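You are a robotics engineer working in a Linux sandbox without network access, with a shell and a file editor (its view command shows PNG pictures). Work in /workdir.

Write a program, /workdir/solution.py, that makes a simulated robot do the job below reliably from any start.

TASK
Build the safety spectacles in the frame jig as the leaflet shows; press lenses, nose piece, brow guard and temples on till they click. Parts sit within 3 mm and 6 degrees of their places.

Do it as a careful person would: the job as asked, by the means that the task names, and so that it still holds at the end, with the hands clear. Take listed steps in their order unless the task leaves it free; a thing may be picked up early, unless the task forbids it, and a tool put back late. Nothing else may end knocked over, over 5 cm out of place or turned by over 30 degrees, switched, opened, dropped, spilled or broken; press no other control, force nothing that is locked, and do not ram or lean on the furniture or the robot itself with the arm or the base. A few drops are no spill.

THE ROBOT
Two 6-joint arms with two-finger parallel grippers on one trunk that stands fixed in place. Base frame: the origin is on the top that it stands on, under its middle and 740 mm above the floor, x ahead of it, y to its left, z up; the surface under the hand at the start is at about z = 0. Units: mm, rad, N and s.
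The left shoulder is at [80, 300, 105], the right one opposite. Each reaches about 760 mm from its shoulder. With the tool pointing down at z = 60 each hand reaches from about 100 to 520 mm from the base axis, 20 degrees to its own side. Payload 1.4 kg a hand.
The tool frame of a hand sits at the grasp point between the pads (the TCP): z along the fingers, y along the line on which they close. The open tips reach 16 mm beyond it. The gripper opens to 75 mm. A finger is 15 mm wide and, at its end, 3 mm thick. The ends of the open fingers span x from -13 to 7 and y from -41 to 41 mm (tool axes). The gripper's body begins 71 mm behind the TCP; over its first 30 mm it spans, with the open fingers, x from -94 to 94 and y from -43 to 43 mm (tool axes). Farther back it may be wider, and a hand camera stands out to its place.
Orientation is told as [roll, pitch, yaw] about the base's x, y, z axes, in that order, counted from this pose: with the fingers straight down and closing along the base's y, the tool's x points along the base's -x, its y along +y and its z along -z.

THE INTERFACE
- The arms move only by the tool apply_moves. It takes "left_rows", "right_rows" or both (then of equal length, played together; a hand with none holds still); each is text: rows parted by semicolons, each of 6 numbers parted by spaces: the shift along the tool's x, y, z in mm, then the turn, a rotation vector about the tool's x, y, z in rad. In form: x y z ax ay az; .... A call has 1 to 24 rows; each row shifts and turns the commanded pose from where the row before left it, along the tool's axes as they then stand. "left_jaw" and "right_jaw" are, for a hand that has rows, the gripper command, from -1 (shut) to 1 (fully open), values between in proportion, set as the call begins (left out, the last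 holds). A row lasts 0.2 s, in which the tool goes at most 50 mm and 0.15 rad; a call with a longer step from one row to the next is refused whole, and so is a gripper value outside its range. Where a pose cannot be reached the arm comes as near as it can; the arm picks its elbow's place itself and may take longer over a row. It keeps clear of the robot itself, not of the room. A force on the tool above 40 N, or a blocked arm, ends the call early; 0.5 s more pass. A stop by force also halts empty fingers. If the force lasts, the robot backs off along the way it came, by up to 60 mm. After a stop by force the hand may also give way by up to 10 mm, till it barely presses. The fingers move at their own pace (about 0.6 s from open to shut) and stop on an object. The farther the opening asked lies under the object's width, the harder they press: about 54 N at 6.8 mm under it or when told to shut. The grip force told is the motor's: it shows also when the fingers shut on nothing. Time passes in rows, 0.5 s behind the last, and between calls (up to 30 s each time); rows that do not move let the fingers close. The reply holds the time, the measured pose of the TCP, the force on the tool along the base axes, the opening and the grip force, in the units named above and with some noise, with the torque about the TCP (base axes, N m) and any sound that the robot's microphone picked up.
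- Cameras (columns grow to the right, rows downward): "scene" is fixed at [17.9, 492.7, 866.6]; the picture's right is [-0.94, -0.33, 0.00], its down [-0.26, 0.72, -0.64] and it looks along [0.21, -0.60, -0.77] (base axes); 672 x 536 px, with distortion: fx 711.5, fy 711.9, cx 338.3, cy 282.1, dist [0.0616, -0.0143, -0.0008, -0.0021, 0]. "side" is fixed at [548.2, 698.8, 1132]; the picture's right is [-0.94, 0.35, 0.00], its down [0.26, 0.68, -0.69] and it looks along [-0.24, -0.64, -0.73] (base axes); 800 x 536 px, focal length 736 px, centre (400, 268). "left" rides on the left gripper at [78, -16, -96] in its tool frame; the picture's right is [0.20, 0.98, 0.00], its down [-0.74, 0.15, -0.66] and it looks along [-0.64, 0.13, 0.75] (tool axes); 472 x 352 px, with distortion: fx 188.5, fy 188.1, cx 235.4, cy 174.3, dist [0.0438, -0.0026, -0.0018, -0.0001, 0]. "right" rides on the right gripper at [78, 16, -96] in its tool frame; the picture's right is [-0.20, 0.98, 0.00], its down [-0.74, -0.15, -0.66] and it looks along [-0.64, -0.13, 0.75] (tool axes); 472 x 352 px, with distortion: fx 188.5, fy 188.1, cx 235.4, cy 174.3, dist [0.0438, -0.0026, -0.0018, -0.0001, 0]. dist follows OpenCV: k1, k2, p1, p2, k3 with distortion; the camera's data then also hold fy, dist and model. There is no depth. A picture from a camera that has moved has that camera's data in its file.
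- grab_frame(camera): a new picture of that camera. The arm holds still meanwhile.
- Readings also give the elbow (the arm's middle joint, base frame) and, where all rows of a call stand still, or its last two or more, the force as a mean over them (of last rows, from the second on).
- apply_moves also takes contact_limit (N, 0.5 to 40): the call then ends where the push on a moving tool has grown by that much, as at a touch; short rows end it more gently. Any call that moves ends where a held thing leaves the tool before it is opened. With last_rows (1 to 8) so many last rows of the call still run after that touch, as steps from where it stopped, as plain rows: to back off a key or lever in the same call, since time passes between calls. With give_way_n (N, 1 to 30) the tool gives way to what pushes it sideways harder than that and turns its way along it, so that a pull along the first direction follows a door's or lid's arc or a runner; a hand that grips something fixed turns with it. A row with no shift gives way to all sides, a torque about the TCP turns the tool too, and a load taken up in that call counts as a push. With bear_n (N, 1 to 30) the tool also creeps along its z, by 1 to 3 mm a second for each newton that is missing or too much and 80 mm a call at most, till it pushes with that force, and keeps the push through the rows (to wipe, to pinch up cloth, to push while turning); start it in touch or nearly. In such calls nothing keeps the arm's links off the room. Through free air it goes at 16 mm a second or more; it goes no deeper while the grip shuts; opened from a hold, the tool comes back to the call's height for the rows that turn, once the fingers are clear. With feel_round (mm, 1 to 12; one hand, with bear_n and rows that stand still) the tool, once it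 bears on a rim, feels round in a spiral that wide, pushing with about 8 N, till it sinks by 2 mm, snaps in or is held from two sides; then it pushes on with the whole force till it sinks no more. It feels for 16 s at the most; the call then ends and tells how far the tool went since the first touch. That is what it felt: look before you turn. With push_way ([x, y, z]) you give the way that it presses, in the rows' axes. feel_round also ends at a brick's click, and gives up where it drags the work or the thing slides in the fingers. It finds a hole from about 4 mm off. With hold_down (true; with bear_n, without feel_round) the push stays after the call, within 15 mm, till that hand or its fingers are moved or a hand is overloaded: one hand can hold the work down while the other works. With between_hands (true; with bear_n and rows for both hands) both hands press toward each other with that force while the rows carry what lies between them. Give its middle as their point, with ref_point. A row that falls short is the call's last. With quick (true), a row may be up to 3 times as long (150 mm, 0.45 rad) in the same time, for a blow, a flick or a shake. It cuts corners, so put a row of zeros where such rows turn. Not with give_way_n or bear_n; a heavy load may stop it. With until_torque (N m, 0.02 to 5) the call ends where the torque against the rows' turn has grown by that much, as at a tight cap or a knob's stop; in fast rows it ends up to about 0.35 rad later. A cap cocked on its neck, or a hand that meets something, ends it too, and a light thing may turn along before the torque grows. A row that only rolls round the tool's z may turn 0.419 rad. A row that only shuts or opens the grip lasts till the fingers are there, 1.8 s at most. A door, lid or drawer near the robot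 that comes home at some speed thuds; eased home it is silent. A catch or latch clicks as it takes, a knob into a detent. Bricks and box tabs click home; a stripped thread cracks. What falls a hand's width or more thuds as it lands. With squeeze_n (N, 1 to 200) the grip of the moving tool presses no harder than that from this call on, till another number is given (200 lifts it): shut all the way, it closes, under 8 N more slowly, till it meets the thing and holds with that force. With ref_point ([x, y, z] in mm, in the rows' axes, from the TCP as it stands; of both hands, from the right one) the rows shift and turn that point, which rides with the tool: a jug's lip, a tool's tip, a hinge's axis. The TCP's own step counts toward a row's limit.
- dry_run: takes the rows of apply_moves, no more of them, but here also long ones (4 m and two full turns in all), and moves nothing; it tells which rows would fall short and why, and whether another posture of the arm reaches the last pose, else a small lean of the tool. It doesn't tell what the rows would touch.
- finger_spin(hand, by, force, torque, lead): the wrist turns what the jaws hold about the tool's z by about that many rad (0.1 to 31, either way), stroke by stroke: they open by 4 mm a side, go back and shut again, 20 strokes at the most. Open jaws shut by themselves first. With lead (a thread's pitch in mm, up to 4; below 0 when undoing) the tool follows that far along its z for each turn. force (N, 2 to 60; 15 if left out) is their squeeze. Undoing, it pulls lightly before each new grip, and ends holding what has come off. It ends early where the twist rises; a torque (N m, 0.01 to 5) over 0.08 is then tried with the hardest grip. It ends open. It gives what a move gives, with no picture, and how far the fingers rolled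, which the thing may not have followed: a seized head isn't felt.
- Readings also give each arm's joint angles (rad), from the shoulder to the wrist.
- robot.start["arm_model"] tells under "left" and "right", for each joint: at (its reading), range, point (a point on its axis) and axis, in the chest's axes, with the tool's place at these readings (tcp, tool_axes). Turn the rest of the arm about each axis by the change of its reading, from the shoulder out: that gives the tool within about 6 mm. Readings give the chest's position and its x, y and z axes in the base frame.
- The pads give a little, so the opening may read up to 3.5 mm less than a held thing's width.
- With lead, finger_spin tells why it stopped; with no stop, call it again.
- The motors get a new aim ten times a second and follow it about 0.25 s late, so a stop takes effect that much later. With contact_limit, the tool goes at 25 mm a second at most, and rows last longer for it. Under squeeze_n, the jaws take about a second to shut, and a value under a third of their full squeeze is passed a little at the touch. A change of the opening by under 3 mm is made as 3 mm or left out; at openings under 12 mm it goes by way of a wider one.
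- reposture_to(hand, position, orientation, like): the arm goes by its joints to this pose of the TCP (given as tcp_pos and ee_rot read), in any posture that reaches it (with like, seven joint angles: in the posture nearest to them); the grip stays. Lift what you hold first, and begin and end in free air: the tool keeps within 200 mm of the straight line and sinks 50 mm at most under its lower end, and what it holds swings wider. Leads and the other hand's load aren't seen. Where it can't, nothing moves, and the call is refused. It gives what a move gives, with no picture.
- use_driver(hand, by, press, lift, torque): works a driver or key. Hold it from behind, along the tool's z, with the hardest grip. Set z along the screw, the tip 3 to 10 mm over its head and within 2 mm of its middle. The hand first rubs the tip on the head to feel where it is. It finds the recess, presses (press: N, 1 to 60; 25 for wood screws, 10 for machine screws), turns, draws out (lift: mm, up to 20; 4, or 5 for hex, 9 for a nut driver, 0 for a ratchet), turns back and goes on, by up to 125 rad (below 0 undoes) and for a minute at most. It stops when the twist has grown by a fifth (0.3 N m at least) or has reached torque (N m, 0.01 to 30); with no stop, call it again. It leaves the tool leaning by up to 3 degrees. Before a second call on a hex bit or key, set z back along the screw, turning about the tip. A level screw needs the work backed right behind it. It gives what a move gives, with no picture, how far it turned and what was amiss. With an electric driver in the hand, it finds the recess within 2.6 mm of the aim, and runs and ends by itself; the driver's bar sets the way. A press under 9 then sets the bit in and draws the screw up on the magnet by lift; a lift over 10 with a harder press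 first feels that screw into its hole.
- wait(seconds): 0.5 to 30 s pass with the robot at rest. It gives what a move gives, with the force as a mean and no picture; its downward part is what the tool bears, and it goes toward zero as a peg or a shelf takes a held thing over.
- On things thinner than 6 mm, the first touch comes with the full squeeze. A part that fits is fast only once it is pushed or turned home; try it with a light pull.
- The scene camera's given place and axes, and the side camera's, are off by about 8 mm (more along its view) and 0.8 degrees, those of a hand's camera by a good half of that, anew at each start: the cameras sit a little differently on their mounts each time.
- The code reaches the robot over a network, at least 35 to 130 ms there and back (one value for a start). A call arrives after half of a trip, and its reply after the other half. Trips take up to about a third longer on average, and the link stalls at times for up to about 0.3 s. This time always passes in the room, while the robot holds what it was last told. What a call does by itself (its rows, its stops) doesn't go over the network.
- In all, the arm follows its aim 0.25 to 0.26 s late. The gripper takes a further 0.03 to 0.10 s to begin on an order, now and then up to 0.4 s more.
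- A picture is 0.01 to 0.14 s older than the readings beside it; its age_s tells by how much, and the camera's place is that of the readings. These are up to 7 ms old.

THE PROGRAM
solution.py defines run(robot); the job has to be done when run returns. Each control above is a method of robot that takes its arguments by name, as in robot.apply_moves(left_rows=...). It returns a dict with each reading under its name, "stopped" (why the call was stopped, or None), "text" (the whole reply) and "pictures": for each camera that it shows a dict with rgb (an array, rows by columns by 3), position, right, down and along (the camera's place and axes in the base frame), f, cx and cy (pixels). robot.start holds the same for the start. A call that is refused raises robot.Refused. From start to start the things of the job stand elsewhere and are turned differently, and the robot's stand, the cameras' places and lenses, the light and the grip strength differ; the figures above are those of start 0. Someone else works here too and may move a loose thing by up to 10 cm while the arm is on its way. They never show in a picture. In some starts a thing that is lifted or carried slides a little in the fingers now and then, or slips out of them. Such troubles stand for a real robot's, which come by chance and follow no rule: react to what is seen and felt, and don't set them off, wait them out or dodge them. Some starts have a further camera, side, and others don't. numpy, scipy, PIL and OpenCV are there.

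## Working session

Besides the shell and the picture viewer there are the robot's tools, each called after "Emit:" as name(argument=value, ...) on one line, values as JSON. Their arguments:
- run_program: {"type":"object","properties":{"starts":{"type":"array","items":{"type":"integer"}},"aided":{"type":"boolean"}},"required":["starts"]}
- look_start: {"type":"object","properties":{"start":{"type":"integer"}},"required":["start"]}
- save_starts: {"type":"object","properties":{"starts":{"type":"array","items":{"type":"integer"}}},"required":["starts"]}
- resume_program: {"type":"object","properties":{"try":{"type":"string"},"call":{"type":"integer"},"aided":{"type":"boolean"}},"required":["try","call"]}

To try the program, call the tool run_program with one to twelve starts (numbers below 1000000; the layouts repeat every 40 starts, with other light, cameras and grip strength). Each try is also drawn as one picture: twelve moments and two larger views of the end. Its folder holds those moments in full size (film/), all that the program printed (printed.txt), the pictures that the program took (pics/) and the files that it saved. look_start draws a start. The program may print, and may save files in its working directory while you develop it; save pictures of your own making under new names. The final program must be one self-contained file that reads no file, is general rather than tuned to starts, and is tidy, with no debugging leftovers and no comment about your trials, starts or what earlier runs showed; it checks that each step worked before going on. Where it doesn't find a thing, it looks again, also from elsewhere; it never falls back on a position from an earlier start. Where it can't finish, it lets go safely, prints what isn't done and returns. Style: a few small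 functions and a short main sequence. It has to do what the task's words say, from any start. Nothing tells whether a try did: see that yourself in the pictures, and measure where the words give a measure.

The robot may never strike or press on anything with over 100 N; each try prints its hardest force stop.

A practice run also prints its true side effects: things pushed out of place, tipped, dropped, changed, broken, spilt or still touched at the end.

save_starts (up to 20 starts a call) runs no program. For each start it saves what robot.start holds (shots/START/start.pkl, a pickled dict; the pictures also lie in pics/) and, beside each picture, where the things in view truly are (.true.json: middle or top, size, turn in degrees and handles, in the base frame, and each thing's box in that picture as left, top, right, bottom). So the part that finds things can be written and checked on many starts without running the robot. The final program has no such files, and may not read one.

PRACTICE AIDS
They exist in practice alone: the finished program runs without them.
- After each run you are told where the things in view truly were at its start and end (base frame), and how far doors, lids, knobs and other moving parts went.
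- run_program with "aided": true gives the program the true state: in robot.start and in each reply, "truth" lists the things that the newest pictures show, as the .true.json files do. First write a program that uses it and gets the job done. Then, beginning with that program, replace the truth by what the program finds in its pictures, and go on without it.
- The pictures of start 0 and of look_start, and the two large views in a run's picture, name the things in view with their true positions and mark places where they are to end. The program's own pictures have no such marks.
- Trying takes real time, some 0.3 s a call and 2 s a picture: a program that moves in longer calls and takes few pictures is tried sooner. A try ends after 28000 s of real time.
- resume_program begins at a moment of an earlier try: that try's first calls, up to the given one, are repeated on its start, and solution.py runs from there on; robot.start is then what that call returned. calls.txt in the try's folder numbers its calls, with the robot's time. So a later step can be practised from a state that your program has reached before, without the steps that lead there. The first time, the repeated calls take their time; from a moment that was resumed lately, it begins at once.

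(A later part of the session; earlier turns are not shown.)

```bash
cd /workdir; cat src/d_arm.py
```

```text
# ---------------------------------------------------------------- arms

JOINTS = [0, 1, 3, 4, 5, 6]
SHOULDER, WRIST = np.eye(6)[1], np.array([0, 0, 0, 1, 1, 1])
GAIN = np.array([80, 80, 80, 10, 10, 10]) * 1e3  # N mm for each rad that a joint is off its aim
DRAG = np.array([5, 6, 14, 13, 12, 12]) * 1e-3  # rad by which friction keeps an unloaded joint behind its aim
WRIST_BALLS = np.array([(80, 0, -104, 30), (77, 0, -131, 38), (0, 0, -112, 46), (0, 0, -145, 38),
                        (0, 42, -85, 22), (0, -42, -85, 22)], float)
LINK_RADIUS = 38
TIPS = shift(1.4, 0, 16)
FLEX = 0.6  # mm by which the arm gives, unseen by its joints, in a light touch


def lowest_tip(tool):
    """Where the shut fingertips meet a level face."""
    return TIPS @ shift(x=-5.5 * np.clip(tool[2, 0] / 0.1, -1, 1))


def hand_balls(opening):
    """Centres and radii of balls that cover the wrist, the fingers and the palm."""
    loops = [a + (b - a) * t for solid in finger_solids(opening) for a, b in solid for t in (0, 1 / 3, 2 / 3, 0.99)]
    fingers = [np.linspace(loop[k], loop[k + 1], int(np.ptp(loop[:, 0]) ** 0.5) + 1) for loop in loops for k in (0, 2)]
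    palm = [*product(np.linspace(-92, 40, 12), np.linspace(-1, 1, 7), [-71]), *product([-88], np.linspace(-1, 1, 9), [-62])]
    points = np.vstack(fingers + [(x, y * (26 + opening / 2 if x < 10 else 43), z) for x, y, z in palm])
    return np.vstack([WRIST_BALLS[:, :3], points]), np.r_[WRIST_BALLS[:, 3], 0.06 * (16 - points[:, 2])]


class Arm:
    """One arm. Its joint angles are the true ones as far as they are known: the readings plus bias."""

    def __init__(self, robot, side):
        self.robot, self.side, self.reply = robot, side, robot.start
        model, chest = robot.start["arm_model"][side], np.array(robot.start["chest position"])
        self.zero, self.limits, self.pivots, axes = (np.array(model[key], float)[JOINTS]
                                                     for key in ("at", "range", "point", "axis"))
        self.pivots, self.axes = self.pivots + chest, axes / norm(axes, axis=1)[:, None]
        self.home = pose(Rotation.from_matrix(np.array(model["tool_axes"]).T).as_matrix(), model["tcp"] + chest)
        self.bias, self.base = np.zeros(6), np.eye(4)
        self.lags = {way: np.zeros(6) for way in (-1, 0, 1)}  # how far joints rest off their aim, by the way they came
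        self.eye = inv(self.reading()) @ camera_pose(robot.start["pictures"][side])  # the camera's pose on the tool
        self.aim, self.synced = self.reading(), False  # the pose last sent, and whether the robot still aims at it
        self.other = None
        self.seen = []  # joint readings, and the frame's pose before the camera at them
        self.load = self.grip = self.held = None  # the part in the fingers, the grip meant, and its pose in the tool
        self.clicks = 0  # how often the present part was heard to snap in, less how often it popped out

    def move_base(self, move):
        """Takes on an error of the base's pose."""
        self.pivots, self.axes = carry(move, self.pivots), self.axes @ move[:3, :3].T
        self.home, self.aim, self.base = move @ self.home, move @ self.aim, move @ self.base

    def chain(self, angles):
        """Tool poses, joint pivots and joint axes for rows of joint angles."""
        angles = np.atleast_2d(angles)
        links, pivots, axes = np.tile(np.eye(4), (len(angles), 1, 1)), [], []
        for change, pivot, axis in zip((angles - self.zero).T, self.pivots, self.axes):
            pivots.append(links[:, :3, :3] @ pivot + links[:, :3, 3])
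            axes.append(links[:, :3, :3] @ axis)
            step = np.tile(np.eye(4), (len(angles), 1, 1))
            step[:, :3, :3] = Rotation.from_rotvec(change[:, None] * axis).as_matrix()
            step[:, :3, 3] = pivot - step[:, :3, :3] @ pivot
            links = links @ step
        return links @ self.home, np.stack(pivots, 1), np.stack(axes, 1)

    def tool(self, angles=None):
        return self.chain(self.angles() if angles is None else angles)[0][0]

    def rates(self, angles, point):
        """How a point that rides with the tool shifts and turns with each joint."""
        _, pivots, axes = self.chain(angles)
        return np.c_[np.cross(axes[0], point - pivots[0]), axes[0]].T

    def solve(self, tools, seed=None):
        """Joint angles for tool poses, and how far they stay from their limits (negative: out of reach)."""
        tools = np.reshape(tools, (-1, 4, 4))
        angles = np.tile([0, 0.45, 1.4, 1.2, 1.57, 0] if seed is None else seed, (len(tools), 1))
        if seed is None:
            bearing = np.arctan2(*(tools[:, :2, 3] - 150 * tools[:, :2, 2] - self.pivots[0, :2]).T[::-1])
            angles[:, 0] = bearing * self.axes[0, 2]
            angles[:, 5] = (bearing - np.arctan2(-tools[:, 0, 1], tools[:, 1, 1])) * self.axes[0, 2]
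        for _ in range(30):
            now, pivots, axes = self.chain(angles)
            miss = gap(tools, now) * [1, 1, 1, 200, 200, 200]
            if np.abs(miss).max() < 1e-3:
                break
            rates = np.concatenate([np.cross(axes, now[:, None, :3, 3] - pivots), 200 * axes], 2)
            step = np.linalg.solve(rates @ rates.transpose(0, 2, 1) + np.eye(6), rates @ miss[..., None])[..., 0]
            angles += step / np.maximum(1, np.abs(step).max(1) / 0.4)[:, None]
        angles[:, 5] = (angles[:, 5] + np.pi) % (2 * np.pi) - np.pi
        room = np.minimum(angles - self.bias - self.limits[:, 0], self.limits[:, 1] - angles + self.bias).min(1)
        room = np.minimum(room, np.minimum(2.7 - angles[:, 2], 1.3 - np.abs(angles[:, 4] - np.pi / 2)))
        return angles, np.where(norm(miss, axis=1) < 0.5, room, -1)

    def reach(self, tool):
        (angles,), (spare,) = self.solve(tool)
        if spare < 0:
            raise NoWay(f"out of the {self.side} arm's reach")
        return angles

    def reading(self):
        axes = Rotation.from_euler("xyz", self.reply[self.side + "_ee_rot"]).as_matrix()
        return self.base @ pose(axes, self.reply[self.side + "_tcp_pos"]) @ DOWN

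    def angles(self):
        return self.solve(self.reading(), np.array(self.reply[self.side + "_joint angles"])[JOINTS])[0][0] + self.bias

    def opening(self):
        return self.reply[self.side + "_gripper_width"]

    def pinches(self):
        return self.reply[self.side + "_gripper_force"] > 3 and self.opening() > 0.4

    def body(self, angles, opening, loaded=True):
        """Centres and radii of balls that cover the links, the hand and its load."""
        tools, pivots, axes = self.chain(angles)
        forearm = pivots[:, 3] - pivots[:, 2]
        pivots = np.insert(pivots, 3, pivots[:, 2] - 0.27 * np.cross(axes[:, 2], forearm), 1)  # the forearm is cranked
        points, radii = hand_balls(opening)
        load = carry(self.held, self.load.shape.points[::12]) if self.load and loaded else np.zeros((0, 3))
        links = np.stack([pivots[:, k] + (pivots[:, k + 1] - pivots[:, k]) * t for k, count in enumerate((1, 5, 1, 6, 2))
                          for t in np.arange(count) / count], 1)
        return (np.hstack([links, carry(tools, np.vstack([points, load]))]),
                np.r_[np.full(15, LINK_RADIUS), radii, np.zeros(len(load))])

    def drag(self, angles):
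        """How far friction keeps each joint behind its aim. The shoulder's grows as the arm reaches out."""
        return DRAG + SHOULDER * 3.5e-5 * norm((self.chain(angles)[1][0, 4] - self.pivots[0])[:2])

    def play(self, angles, opening=None, **options):
        """Sends the aim through rows of joint angles."""
        if opening is not None:
            options[self.side + "_jaw"] = float(np.clip(opening / 37.5 - 1, -1, 1))
        if not self.synced:
            self.resync()
        rows = []
        for aim in self.chain(np.array(angles) - self.bias + self.lags[0])[0]:
            step = gap(inv(self.aim) @ aim, np.eye(4))
            count = int(max(norm(step[:3]) / 48, norm(step[3:]) / 0.145)) + 1
            back = Rotation.from_rotvec(np.outer(np.arange(count), -step[3:] / count))
            rows += [" ".join(f"{value:.5f}" for value in np.r_[moved, step[3:]] / count)
                     for moved in back.apply(step[:3])]
            self.aim = aim
        for first in range(0, len(rows), 24):
            problem = self.send(**{self.side + "_rows": "; ".join(rows[first:first + 24])}, **options)
            if problem:
                self.resync()
                raise Trouble(f"{self.side} arm: {problem}")

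    def send(self, **arguments):
        """Makes one call and tells what went wrong in it, if anything."""
        try:
            self.reply = self.other.reply = self.robot.apply_moves(**arguments)
        except self.robot.Refused as refusal:
            return str(refusal)
        stopped = self.listen(self.reply)["stopped"] or ""
        if self.load and ("left the tool" in stopped or self.opening() < 0.3 * self.grip.width):
            part, self.load = self.load, None
            part.place, part.last_at, part.lost = None, (self.tool() @ TIPS)[:3, 3] * [1, 1, 0], True
            return f"the {part.name} has slipped out"
        return stopped or ("out of reach" if "out of reach" in self.reply["text"] else None)

    def listen(self, reply):
        heard = str(reply.get("heard"))
        self.clicks += heard.count("snap") - heard.count("pop")
        if reply.get("heard"): print("   heard", self.robot.n, heard)  #D
        return reply

    def resync(self):
        """Sets the robot's aim to the present pose, so that it is known. That shifts the other arm's aim too."""
        self.aim, self.synced, self.other.synced = self.reading(), True, False
        position, orientation, like = (self.reply[f"{self.side}_{key}"] for key in ("tcp_pos", "ee_rot", "joint angles"))
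        with suppress(self.robot.Refused):
            self.reply = self.listen(self.robot.reposture_to(hand=self.side, position=position,
                                                             orientation=orientation, like=like))

    def between(self, start, goal, pace):
        """Joint angles on the way from start to goal, so many mm apart."""
        probe = self.chain(np.linspace(start, goal, 9))[0]
        steps = gap(probe[1:], probe[:-1])
        length = 8 * max(norm(steps[:, :3], axis=1).max(), 250 * norm(steps[:, 3:], axis=1).max())
        return list(np.linspace(start, goal, int(length / pace) + 2)[1:])

    def ways_out(self, angles):
        """Joint angles at which the tool is drawn back or lifted from where it is at these."""
        tool = self.tool(angles)
        steps = product((30, 60, 100), (UP, -tool[:3, 2], 0.6 * (UP - tool[:3, 2]), 0.7 * (tool[:3, 0] - tool[:3, 2])))
        ends, spare = self.solve([shift(*length * way) @ tool for length, way in steps], angles)
        return ends[spare > 0.03]

    def within_limits(self, angles):
        return np.clip(angles, *(self.limits.T + self.bias + [[0.035], [-0.035]]))

    def glide(self, tool, pace=8):
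        """Moves the tool on a straight line, aiming past the joints' friction."""
        start = self.angles()
        here = self.tool(start)
        step = gap(tool, here)
        count = int(max(norm(step[:3]), 200 * norm(step[3:])) / pace) + 1
        way, spare = self.solve([twist(here, step * t) for t in np.linspace(0, 1, count + 1)[1:]], start)
        if spare.min() < -0.25:
            raise NoWay(f"out of the {self.side} arm's reach")
        way = self.within_limits(way)
        way += self.drag(way[-1]) * np.clip((way[-1] - start) / 0.004, -1, 1)
        self.play([*way, way[-1]])

    def rise(self, height, pace=8):
        self.glide(shift(z=height) @ self.tool(), pace)

    def jaws(self, opening, squeeze=200):
        """Opens or shuts the fingers and waits till they rest. The squeeze is not raised on what they let go."""
        self.play([self.angles()] * 4, opening, **{} if self.pinches() else {"squeeze_n": squeeze})
        for _ in range(5):
            before = self.opening()
            if abs(before - opening) < 1:
                break
            self.play([self.angles()] * 2)
            if abs(self.opening() - before) < 0.3:
                break

    def landing(self, angles, rider, level):
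        """The joint angles after the shoulder alone has taken a pose that rides with the tool to a level."""
        for _ in range(3):
            point = (self.tool(angles) @ rider)[:3, 3]
            angles = angles + SHOULDER * (level - point[2]) / self.rates(angles, point)[2, 1]
        return angles

    def nudge(self, goal, joints=1, clear=UP):
        """Sets some joints finely. They stick, so each takes a run-up, from the clear side, and its lag is learnt."""
        drag = self.drag(goal)
        ways = joints * np.where(clear @ self.rates(goal, (self.tool(goal) @ TIPS)[:3, 3])[:3] > 50, -1, 1)
        back = goal - ways * (1.7 * drag + 0.007)
        ahead = goal + ways * drag + sum(self.lags[way] * (ways == way) for way in (-1, 1))
        self.play([back, back, ahead, ahead])
        miss = np.clip(goal - self.angles(), -0.006, 0.006)
        for way, lags in self.lags.items():
            self.lags[way] = np.clip(lags + 0.2 * miss * ((ways == way) | (way == 0)), -0.008, 0.008)

    def hover(self, tool, rider, height):
        """The joint angles from which the shoulder alone, sinking the rider by that height, takes the tool to a pose."""
        return self.landing(self.reach(tool), rider, (tool @ rider)[2, 3] + height)

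    def line_up(self, rider, goal, within, clear=UP):
        """Sets the wrist so that a landing takes the rider to within so many mm of the goal."""
        rest = self.angles()
        for attempt in range(6):
            landing = self.landing(self.angles(), rider, goal[2, 3])
            place = self.tool(landing) @ rider
            rates = self.rates(landing, place[:3, 3])
            rates = (rates - np.outer(rates[:, 1], rates[2] / rates[2, 1]))[[0, 1, 5], 3:]
            change = np.r_[0, 0, 0, np.linalg.solve(rates, gap(goal, place)[[0, 1, 5]])]
            joints = WRIST * (np.abs(change) > within * (1 + attempt / 4) / np.array([1, 1, 1, 240, 190, 35]))
            if not attempt: miss = gap(goal, place)[[0, 1, 5]] * [1, 1, 57.3]  #D
            if not joints.any():
                break
            self.nudge(np.where(WRIST, self.angles() + joints * np.clip(change, -0.04, 0.04), rest), joints, clear)
        print("     line", self.robot.n, attempt, miss, gap(goal, place)[[0, 1, 5]] * [1, 1, 57.3], (self.lags[0] * 1e3).round(), (self.lags[1] * 1e3).round())  #D

    def level(self, rider):
        return (self.tool() @ rider)[2, 3]

    def land(self, rider, level):
        """Takes the rider to a level by the shoulder alone, while friction holds the other joints."""
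        start = self.angles()
        goal = self.landing(start, rider, level)
        drag = SHOULDER * self.drag(goal) * np.sign(goal - start)
        self.play([angles + drag for angles in self.between(start, goal, 2) + [goal]])

    def settle(self, rider, level):
        """Lands the rider at a level, and again from above if it has come to rest far from it. Tells how far it is."""
        for attempt in range(3):
            if attempt:
                self.land(rider, level + 8)
            self.land(rider, level)
            print("     settle", self.robot.n, round(self.level(rider) - level, 2))  #D
            if abs(self.level(rider) - level) < 2:
                break
        return self.level(rider) - level

    def feel(self, rider, high, low):
        """Lands the rider at ever lower levels. Tells whether something has held it up."""
        start = self.angles()
        step = -0.008 * self.rates(start, (self.tool() @ rider)[:3, 3])[2, 1]
        self.land(rider, high)
        for level in np.arange(high - step, low - 2 * step, -step):
            before = self.level(rider)
            self.play([self.landing(start, rider, level) + SHOULDER * self.drag(start)] * 2)
            print("      feel", self.robot.n, round(before, 2), round(level, 1), round(self.level(rider), 2), self.reply[self.side + "_wrist_force"])  #D
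            if self.level(rider) > max(level + 1.4 * step, before - 0.4 * step):
                return True
            if self.level(rider) < low:
                break
        return False

    def push(self, start, rider, force):
        """Bears straight down with about that force on a rider that is held up at these joint angles."""
        strain = SHOULDER * self.drag(start) - force * self.rates(start, (self.tool(start) @ rider)[:3, 3])[2] / GAIN
        self.play([start + strain * share for share in (0.8, 0.9, 1, 1)])

    def look(self):
        picture = self.listen(self.robot.grab_frame(camera=self.side))["pictures"][self.side]
        return View(picture, self.tool() @ self.eye)
```

```bash
cd /workdir; cat src/e_bench.py
```

```text
# ---------------------------------------------------------------- parts

# The tool's pose in the part's frame, the part's width there, and by how much the fingers come at it askew.
Grip = namedtuple("Grip", "tool width cost skew", defaults=[np.eye(4)])
ACROSS_X, ACROSS_Y, ACROSS_Z = turn(z=90) @ DOWN, DOWN, turn(x=90) @ DOWN
UPRIGHT, UPSIDE_DOWN = [np.eye(4)], [turn(y=180)]
ROUGH, DIAGONAL = 20, 40  # the costs of a grip that only serves to move a part, and of one on its corners
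ON_EDGE, ON_SIDE = [turn(x=90), turn(x=-90)], [turn(y=90), turn(y=-90)]


def block(*sides):
    return prism(oblong(*sides[:4]), *sides[4:])


def boxes(solids, place):
    """Each solid's bounding box, as the way into its frame and its half sizes."""
    corners = [np.vstack(solid[0]) for solid in solids]
    return [(inv(place @ shift(*(each.min(0) + each.max(0)) / 2)), np.ptp(each, axis=0) / 2) for each in corners]


def clearance(blocks, centres, radii=0):
    """How far each row of balls stays from the boxes."""
    room = np.full(centres.shape[:-2], np.inf)
    for inward, half in blocks:
        outside = np.abs(carry(inward, centres)) - half
        distance = norm(np.maximum(outside, 0), axis=-1) + np.minimum(outside.max(-1), 0)
        room = np.minimum(room, (distance - radii).min(-1))
    return room


def on_table(shape, place):
    return shift(z=-carry(place, shape.points)[:, 2].min()) @ place


def pinches(shape, point, facing, width, cost, pitches=range(0, 360, 10)):
    """The grips with the fingertips at a point in which nothing wider comes between the fingers."""
    for pitch, roll in product(pitches, (0, 180)):
        tool = shift(*point) @ facing @ turn(y=pitch) @ turn(z=roll) @ inv(TIPS)
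        x, y, z = carry(inv(tool), shape.points).T
        between = (z < 17) & (x < 8) & (x > 0.86 * (z - 16) - 5.5)
        if (np.abs(y[between]) < width / 2 + 0.8).all() and (z > -52).all():
            yield Grip(tool, width, cost)


class Part:
    """A part and its seat in the frame.

    Its feet meet the peg or rim at entry mm over the seat, and it is on once they have sunk from there by sink.
    A low part is then pressed on its crown. spots tell where it may be pinched, turns how it may lie, stages how it
    may be set down to be taken anew, and stand is the board that it waits on.
    """

    def __init__(self, name, shape, seat, entry, sink, spots, turns, stages=(), feet=((0, 0, 0),), crown=None,
                 stand=(), squeeze=200, clicks=True):
        self.name, self.shape, self.seat, self.entry, self.sink = name, shape, shift(*seat), entry, sink
        self.feet, self.crown, self.stand, self.squeeze, self.clicks = feet, crown, stand, squeeze, clicks
        self.rests, self.stages = ([on_table(shape, each) for each in ways] for ways in (turns, stages))
        self.place = self.last_at = None  # last_at: the point on the table over which it was last known to be
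        self.fitted = self.handled = self.lost = False
        self.jammed = False  # it was pressed where it lies and did not click
        self.misses = 0
        self.grips = [grip for spot in spots for grip in pinches(shape, *spot)]

    def middle(self):
        return carry(self.place, self.shape.middle)

    def stands(self):
        """Whether it is still on its board."""
        return bool(self.stand) and not self.handled

    def ways_to_lie(self):
        on_stand = [shift(z=-self.stand[0][0][0][0, 2])] if self.stand else []
        return on_stand if self.stands() else on_stand + self.rests

    def settled(self, place):
        """The nearest pose in which it lies in one of its ways, at its own level if that is plainly higher."""
        rests = [flat(place @ inv(rest)) @ rest for rest in self.ways_to_lie()]
        rest = min(rests, key=lambda rest: sum(apart(rest, place)))
        off = carry(place, self.shape.middle) - carry(rest, self.shape.middle)
        return shift(*off * [1, 1, off[2] > 5 and not self.stands()]) @ rest


def lens(name, shape, side):
    spots = [((x * side, 0, z), ACROSS_Y, 35.8, x / 20 + z / 4) for x in (5, 8) for z in (2.3, 3)]
    spots += [((x * side, 0, 3), ACROSS_Y, 35.8, ROUGH) for x in (-6, 0, 13)]
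    spots += [((x, 0, 3), ACROSS_Z, 6, ROUGH) for x in (-14, 14)]
    spots += [((0, 0, 3), turn(z=5 * side) @ ACROSS_X, 47, ROUGH + 3)]
    feet = [(x * side, -17.8, 0) for x in (-9, 14)]
    stand = [block(-46, 46, -42, 150, -20, -12), block(-11, 11, -11, 11, -12, -1)]
    return Part(name, shape, (35 * side, -2.85, 24.2), 2.4, 0, spots, UPRIGHT + UPSIDE_DOWN, UPRIGHT, feet, 5.6, stand)


def nose_piece():
    spots = [((0, y, z), ACROSS_X, 12, abs(z - 5) / 3 + y / 2) for y in (0, 2, 4) for z in (5, 7)]
    spots += [((x, y, 6), ACROSS_Z, 12, ROUGH + abs(x) / 2) for x, y in ((0, -2), (0, 2), (8, -15), (-8, -15))]
    spots += [((0, -14, z), ACROSS_X, 22.8, ROUGH + 1) for z in (4, 8)]
    for yaw, y in product(range(15, 180, 15), (-6, -1, 4)):
        points = carry(turn(z=-yaw), NOSE.points)
        span = points[np.abs(points[:, 1] - y) < 6, 0]
        middle = carry(turn(z=yaw), ((span.min() + span.max()) / 2, y, 5))
        spots.append((middle, turn(z=yaw) @ ACROSS_X, np.ptp(span), DIAGONAL + np.ptp(span) / 10, (-30, -15, 0, 15, 30, 180)))
    turns = UPRIGHT + [turn(x=-90), turn(y=90) @ turn(z=-12), turn(y=-90) @ turn(z=12)]
    return Part("nose piece", NOSE, (0, 6.8, 26.85), 6.15, 2, spots, turns, turns + UPSIDE_DOWN, crown=12, squeeze=16)


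def brow_guard():
    spots = [((x, 0, 6), ACROSS_Y, 8, abs(abs(x) - 22) / 10) for x in (-42, -27, -22, 22, 27, 42)]
    spots += [((x, y, 6.4), ACROSS_Z, 12.8, 1) for x in (-8, 0, 8) for y in (-1.5, 1.5)]
    turns = UPRIGHT + UPSIDE_DOWN + ON_EDGE
    return Part("brow guard", GUARD, (0, 21, 26.85), 5.15, 1.5, spots, turns, (), [(-30, 0, 0), (30, 0, 0)], 12.3)


PEG = [block(-46, 46, -40, 40, -8, 0), block(-1.3, 1.3, -3, 3, 0, 12)]


def shield(name, shape, side):
    spots = [((5 * side, y, z), ACROSS_X, 1.6, cost)
             for y, z, cost in ((-2, 26, 0), (-8, 18, 1), (-20, 10, 2), (-27, 7, ROUGH), (0, 36, ROUGH))]
    spots += [((5 * side, -13.6, 5), ACROSS_Y, 41.1, ROUGH + 4), ((4.5 * side, 2, 21), ACROSS_Z, 42, ROUGH),
              ((side, 0, 2.8), ACROSS_Z, 5.6, ROUGH), ((side, 0, 2.8), ACROSS_Y, 11.7, ROUGH)]
    on_collar = turn(y=-90 * side) @ twist(np.eye(4), np.array([0, 0, 0, 0, -0.183, -0.204]) * side)
    turns = UPRIGHT + [turn(y=90 * side), on_collar, turn(y=-8 * side) @ turn(x=-90)]
    return Part(name, shape, (69 * side, 15, 37.5), 20.5, 5, spots, turns, UPRIGHT, stand=PEG, clicks=False)


def temple(name, side):
    spots = [((0, 0, z), ACROSS_X, 4.2, cost) for z, cost in ((45, 0), (60, 0.75), (22, ROUGH), (32, ROUGH), (70, ROUGH))]
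    spots += [((0, 0, z), ACROSS_Y, 12.3 - z / 12.4, ROUGH) for z in (22, 32, 45, 60, 70)]
    spots += [((0, 0, z), ACROSS_Y, width, ROUGH + 4) for z, width in ((7, 11.4), (85, 7.2))]
    spots += [((0, 0, z), ACROSS_X, width, ROUGH + 4) for z, width in ((7, 6.2), (85, 5.6))]
    return Part(name, TEMPLE, (69 * side, 15, 44.5), 13.5, 5, spots, ON_SIDE + [turn(x=-91.5), turn(x=83)], stand=PEG)


def all_parts():
    """The parts in the leaflet's order."""
    return [lens("right lens", RIGHT_LENS, 1), lens("left lens", LEFT_LENS, -1), nose_piece(), brow_guard(),
            shield("right shield", RIGHT_SHIELD, 1), shield("left shield", LEFT_SHIELD, -1),
            temple("right temple", 1), temple("left temple", -1)]


# ---------------------------------------------------------------- the bench

# Fixed things around the frame, in its axes.
HINGE = [block(64.5, 73.7, 6.2, 25, 26, 37.5), block(67.7, 70.3, 12.1, 17.9, 37, 58), block(28, 32, 19, 23, 26, 32)]
JIG = [block(-88, 88, -39, 39, 0, 8), block(-78, 78, -29, 29, 8, 26.8), block(-1.6, 1.6, 4, 9.6, 26, 33)]
JIG_STOPS = [block(31, 45, -34, -25.3, 8, 26.8), block(-45, -31, -34, -25.3, 8, 26.8)]
ROOM = [block(-2000, 2000, -2000, 2000, -100, 0), block(-2000, 2000, 390, 500, 0, 900),
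        block(330, 500, -2000, 2000, 0, 900),
        block(-900, -330, -150, 400, 0, 45), block(-900, -330, 185, 400, 0, 280)]
LEAFLET = boxes([block(-260, 260, -2, 330, -200, 0)], shift(y=186) @ turn(x=54))
UNSEEN = [block(105, 600, -200, 200, 0, 135), block(-600, -105, -200, 200, 0, 135)]
UNKNOWN = [block(0, 900, -900, 900, -100, 135), block(520, 900, -900, 900, 0, 280), block(0, 900, -600, -415, 0, 900)]
BASES = [block(22, 98, 198, 402, 0, 12), block(22, 98, 262, 338, 0, 70)]
BASES += mirrored(BASES, 1)
MAST = [block(-30, 70, -50, 50, 0, 110), block(-10, 50, -30, 30, 0, 900)]


def between_bodies(body, other):
    """How far each pose of one arm's balls stays from the other arm's."""
    (centres, radii), ((fixed,), sizes) = body, other
    big = sizes > 10
    balls = norm(centres[:, :, None] - fixed[big], axis=3) - sizes[big]
    points = cKDTree(fixed[~big]).query(centres, distance_upper_bound=120)[0] - 3
    return (np.minimum(balls.min(2), points) - radii).min(1)


class Bench:
    """The two arms and what is known of the things around them."""

    def __init__(self, robot):
        self.robot, self.right, self.left = robot, Arm(robot, "right"), Arm(robot, "left")
        self.right.other, self.left.other = self.left, self.right
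        self.parts = all_parts()
        self.frame = None
        self.unseen = UNSEEN  # where tall things may stand that are not yet found
        self.stands = {}
        self.dice = np.random.default_rng(0)

    def twins(self, part):
        return [twin for twin in self.parts if twin is not part and twin.shape.paint is part.shape.paint]

    def note(self, part, place):
        part.place = place
        if part.stands() and place is not None:
            self.stands[part] = boxes(part.stand, place)

    def note_frame(self, place):
        self.frame = place
        for part in self.parts:
            part.place = place @ part.seat if part.fitted else part.place

    def blocks(self, without=None):
        if self.frame is None:
            return boxes(MAST + UNKNOWN, np.eye(4))
        blocks = boxes(JIG + ROOM + HINGE + mirrored(HINGE) + self.unseen, self.frame) + boxes(MAST + BASES[::2], np.eye(4))
        blocks += [(inward @ inv(self.frame), half) for inward, half in LEAFLET] + sum(self.stands.values(), [])
        for part in self.parts:
            if part.place is not None and part is not without:
                blocks += boxes(part.shape.solids, part.place)
            if part.lost and part is not without:  # it may have dropped onto its seat
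                blocks += boxes(part.shape.solids, self.frame @ part.seat)
        return blocks

    def room(self, arm, angles, opening, without=None, other=None):
        """How far the arm stays from the things, from itself and from the other arm, for rows of joint angles."""
        centres, radii = arm.body(angles, opening, arm.load is not without)
        own = (norm(centres[:, 15:, None] - centres[:, None, :6], axis=3).min(2) - radii[15:]).min(1) - LINK_RADIUS
        other = other or arm.other.body(arm.other.angles(), arm.other.opening())
        return np.min([clearance(self.blocks(without), centres[:, 3:], radii[3:]), own - 6,
                       between_bodies((centres, radii), other)], 0)

    def route(self, arm, goal, opening):
        """Joint angles at the corners of a clear way to the goal. Ways branch out from both ends till two join."""
        start, dice = arm.angles(), self.dice
        ends, tips = self.room(arm, [start, goal], opening) - 1, arm.chain([start, goal])[0][:, None, :3, 3]

        def clear(one, other):
            way = np.array(arm.between(one, other, 12))
            need = np.minimum((ends[:, None] + 0.15 * norm(arm.chain(way)[0][:, :3, 3] - tips, axis=2)).min(0), 16)
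            return all((self.room(arm, way[k::4], opening) >= need[k::4]).all() for k in (2, 0, 1, 3) if k < len(way))

        if clear(start, goal):
            return [start, goal]
        trees, exits = ([[start]], [[goal]]), [list(dice.permutation(arm.ways_out(end))) for end in (start, goal)]
        for side in (0, 1) * 400:
            ways, onward = trees[side], trees[1 - side]
            way = ways[0 if exits[side] else dice.integers(len(ways))]
            lift = dice.uniform([-0.3, -1, -0.7, -0.7, -0.4, -0.4], [0.3, 0.2, 0.7, 0.7, 0.4, 0.4])
            step = (lift + dice.uniform(0, 1, 6) ** 2 * (onward[0][0] - way[-1])) * dice.uniform(0.1, 1)
            corner = exits[side].pop() if exits[side] else arm.within_limits(way[-1] + step)
            if clear(way[-1], corner):
                ways.append(way + [corner])
                for rest in sorted(onward, key=lambda rest: norm(rest[-1] - corner) * dice.uniform(1, 2))[:3]:
                    if clear(corner, rest[-1]):
                        return (ways[-1] + rest[::-1])[::1 - 2 * side]
        raise NoWay(f"no clear way for the {arm.side} arm")

    def travel(self, arm, goal):
        corners, rows = self.route(arm, goal, arm.opening()), []
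        for start, end in zip(corners, corners[1:]):
            past = end + arm.drag(end) * np.clip((end - start) / 0.02, -1, 1)
            rows += arm.between(start, past, 32) + [past] if (end != start).any() or not rows else []
        arm.play(rows)
        arm.synced = False

    def open(self, arm, opening):
        """Opens the empty fingers, higher up if they would meet something here."""
        for _ in range(3):
            if min(self.room(arm, [arm.angles()], each)[0] for each in np.linspace(arm.opening(), opening, 9)) > 6:
                break
            arm.rise(15)
        arm.jaws(opening)

    def parking(self, arm):
        """Joint angles at which an arm is out of the other's way and out of the cameras' view."""
        options = np.array([(swing, 0.1, 1.2, 0.8, np.pi / 2, 0) for swing in (-0.5, -0.25, 0, 0.1)])
        centres, radii = arm.body(options, 75, loaded=False)
        return options[np.argmax(np.minimum(clearance(self.blocks(), centres[:, 7:], radii[7:]), 30))]

    def parked(self, arm):
        return arm.body(self.parking(arm), 75, loaded=False)

    def park(self, arm):
        if np.abs(self.parking(arm) - arm.angles()).max() > 0.1:
            self.travel(arm, self.parking(arm))
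```

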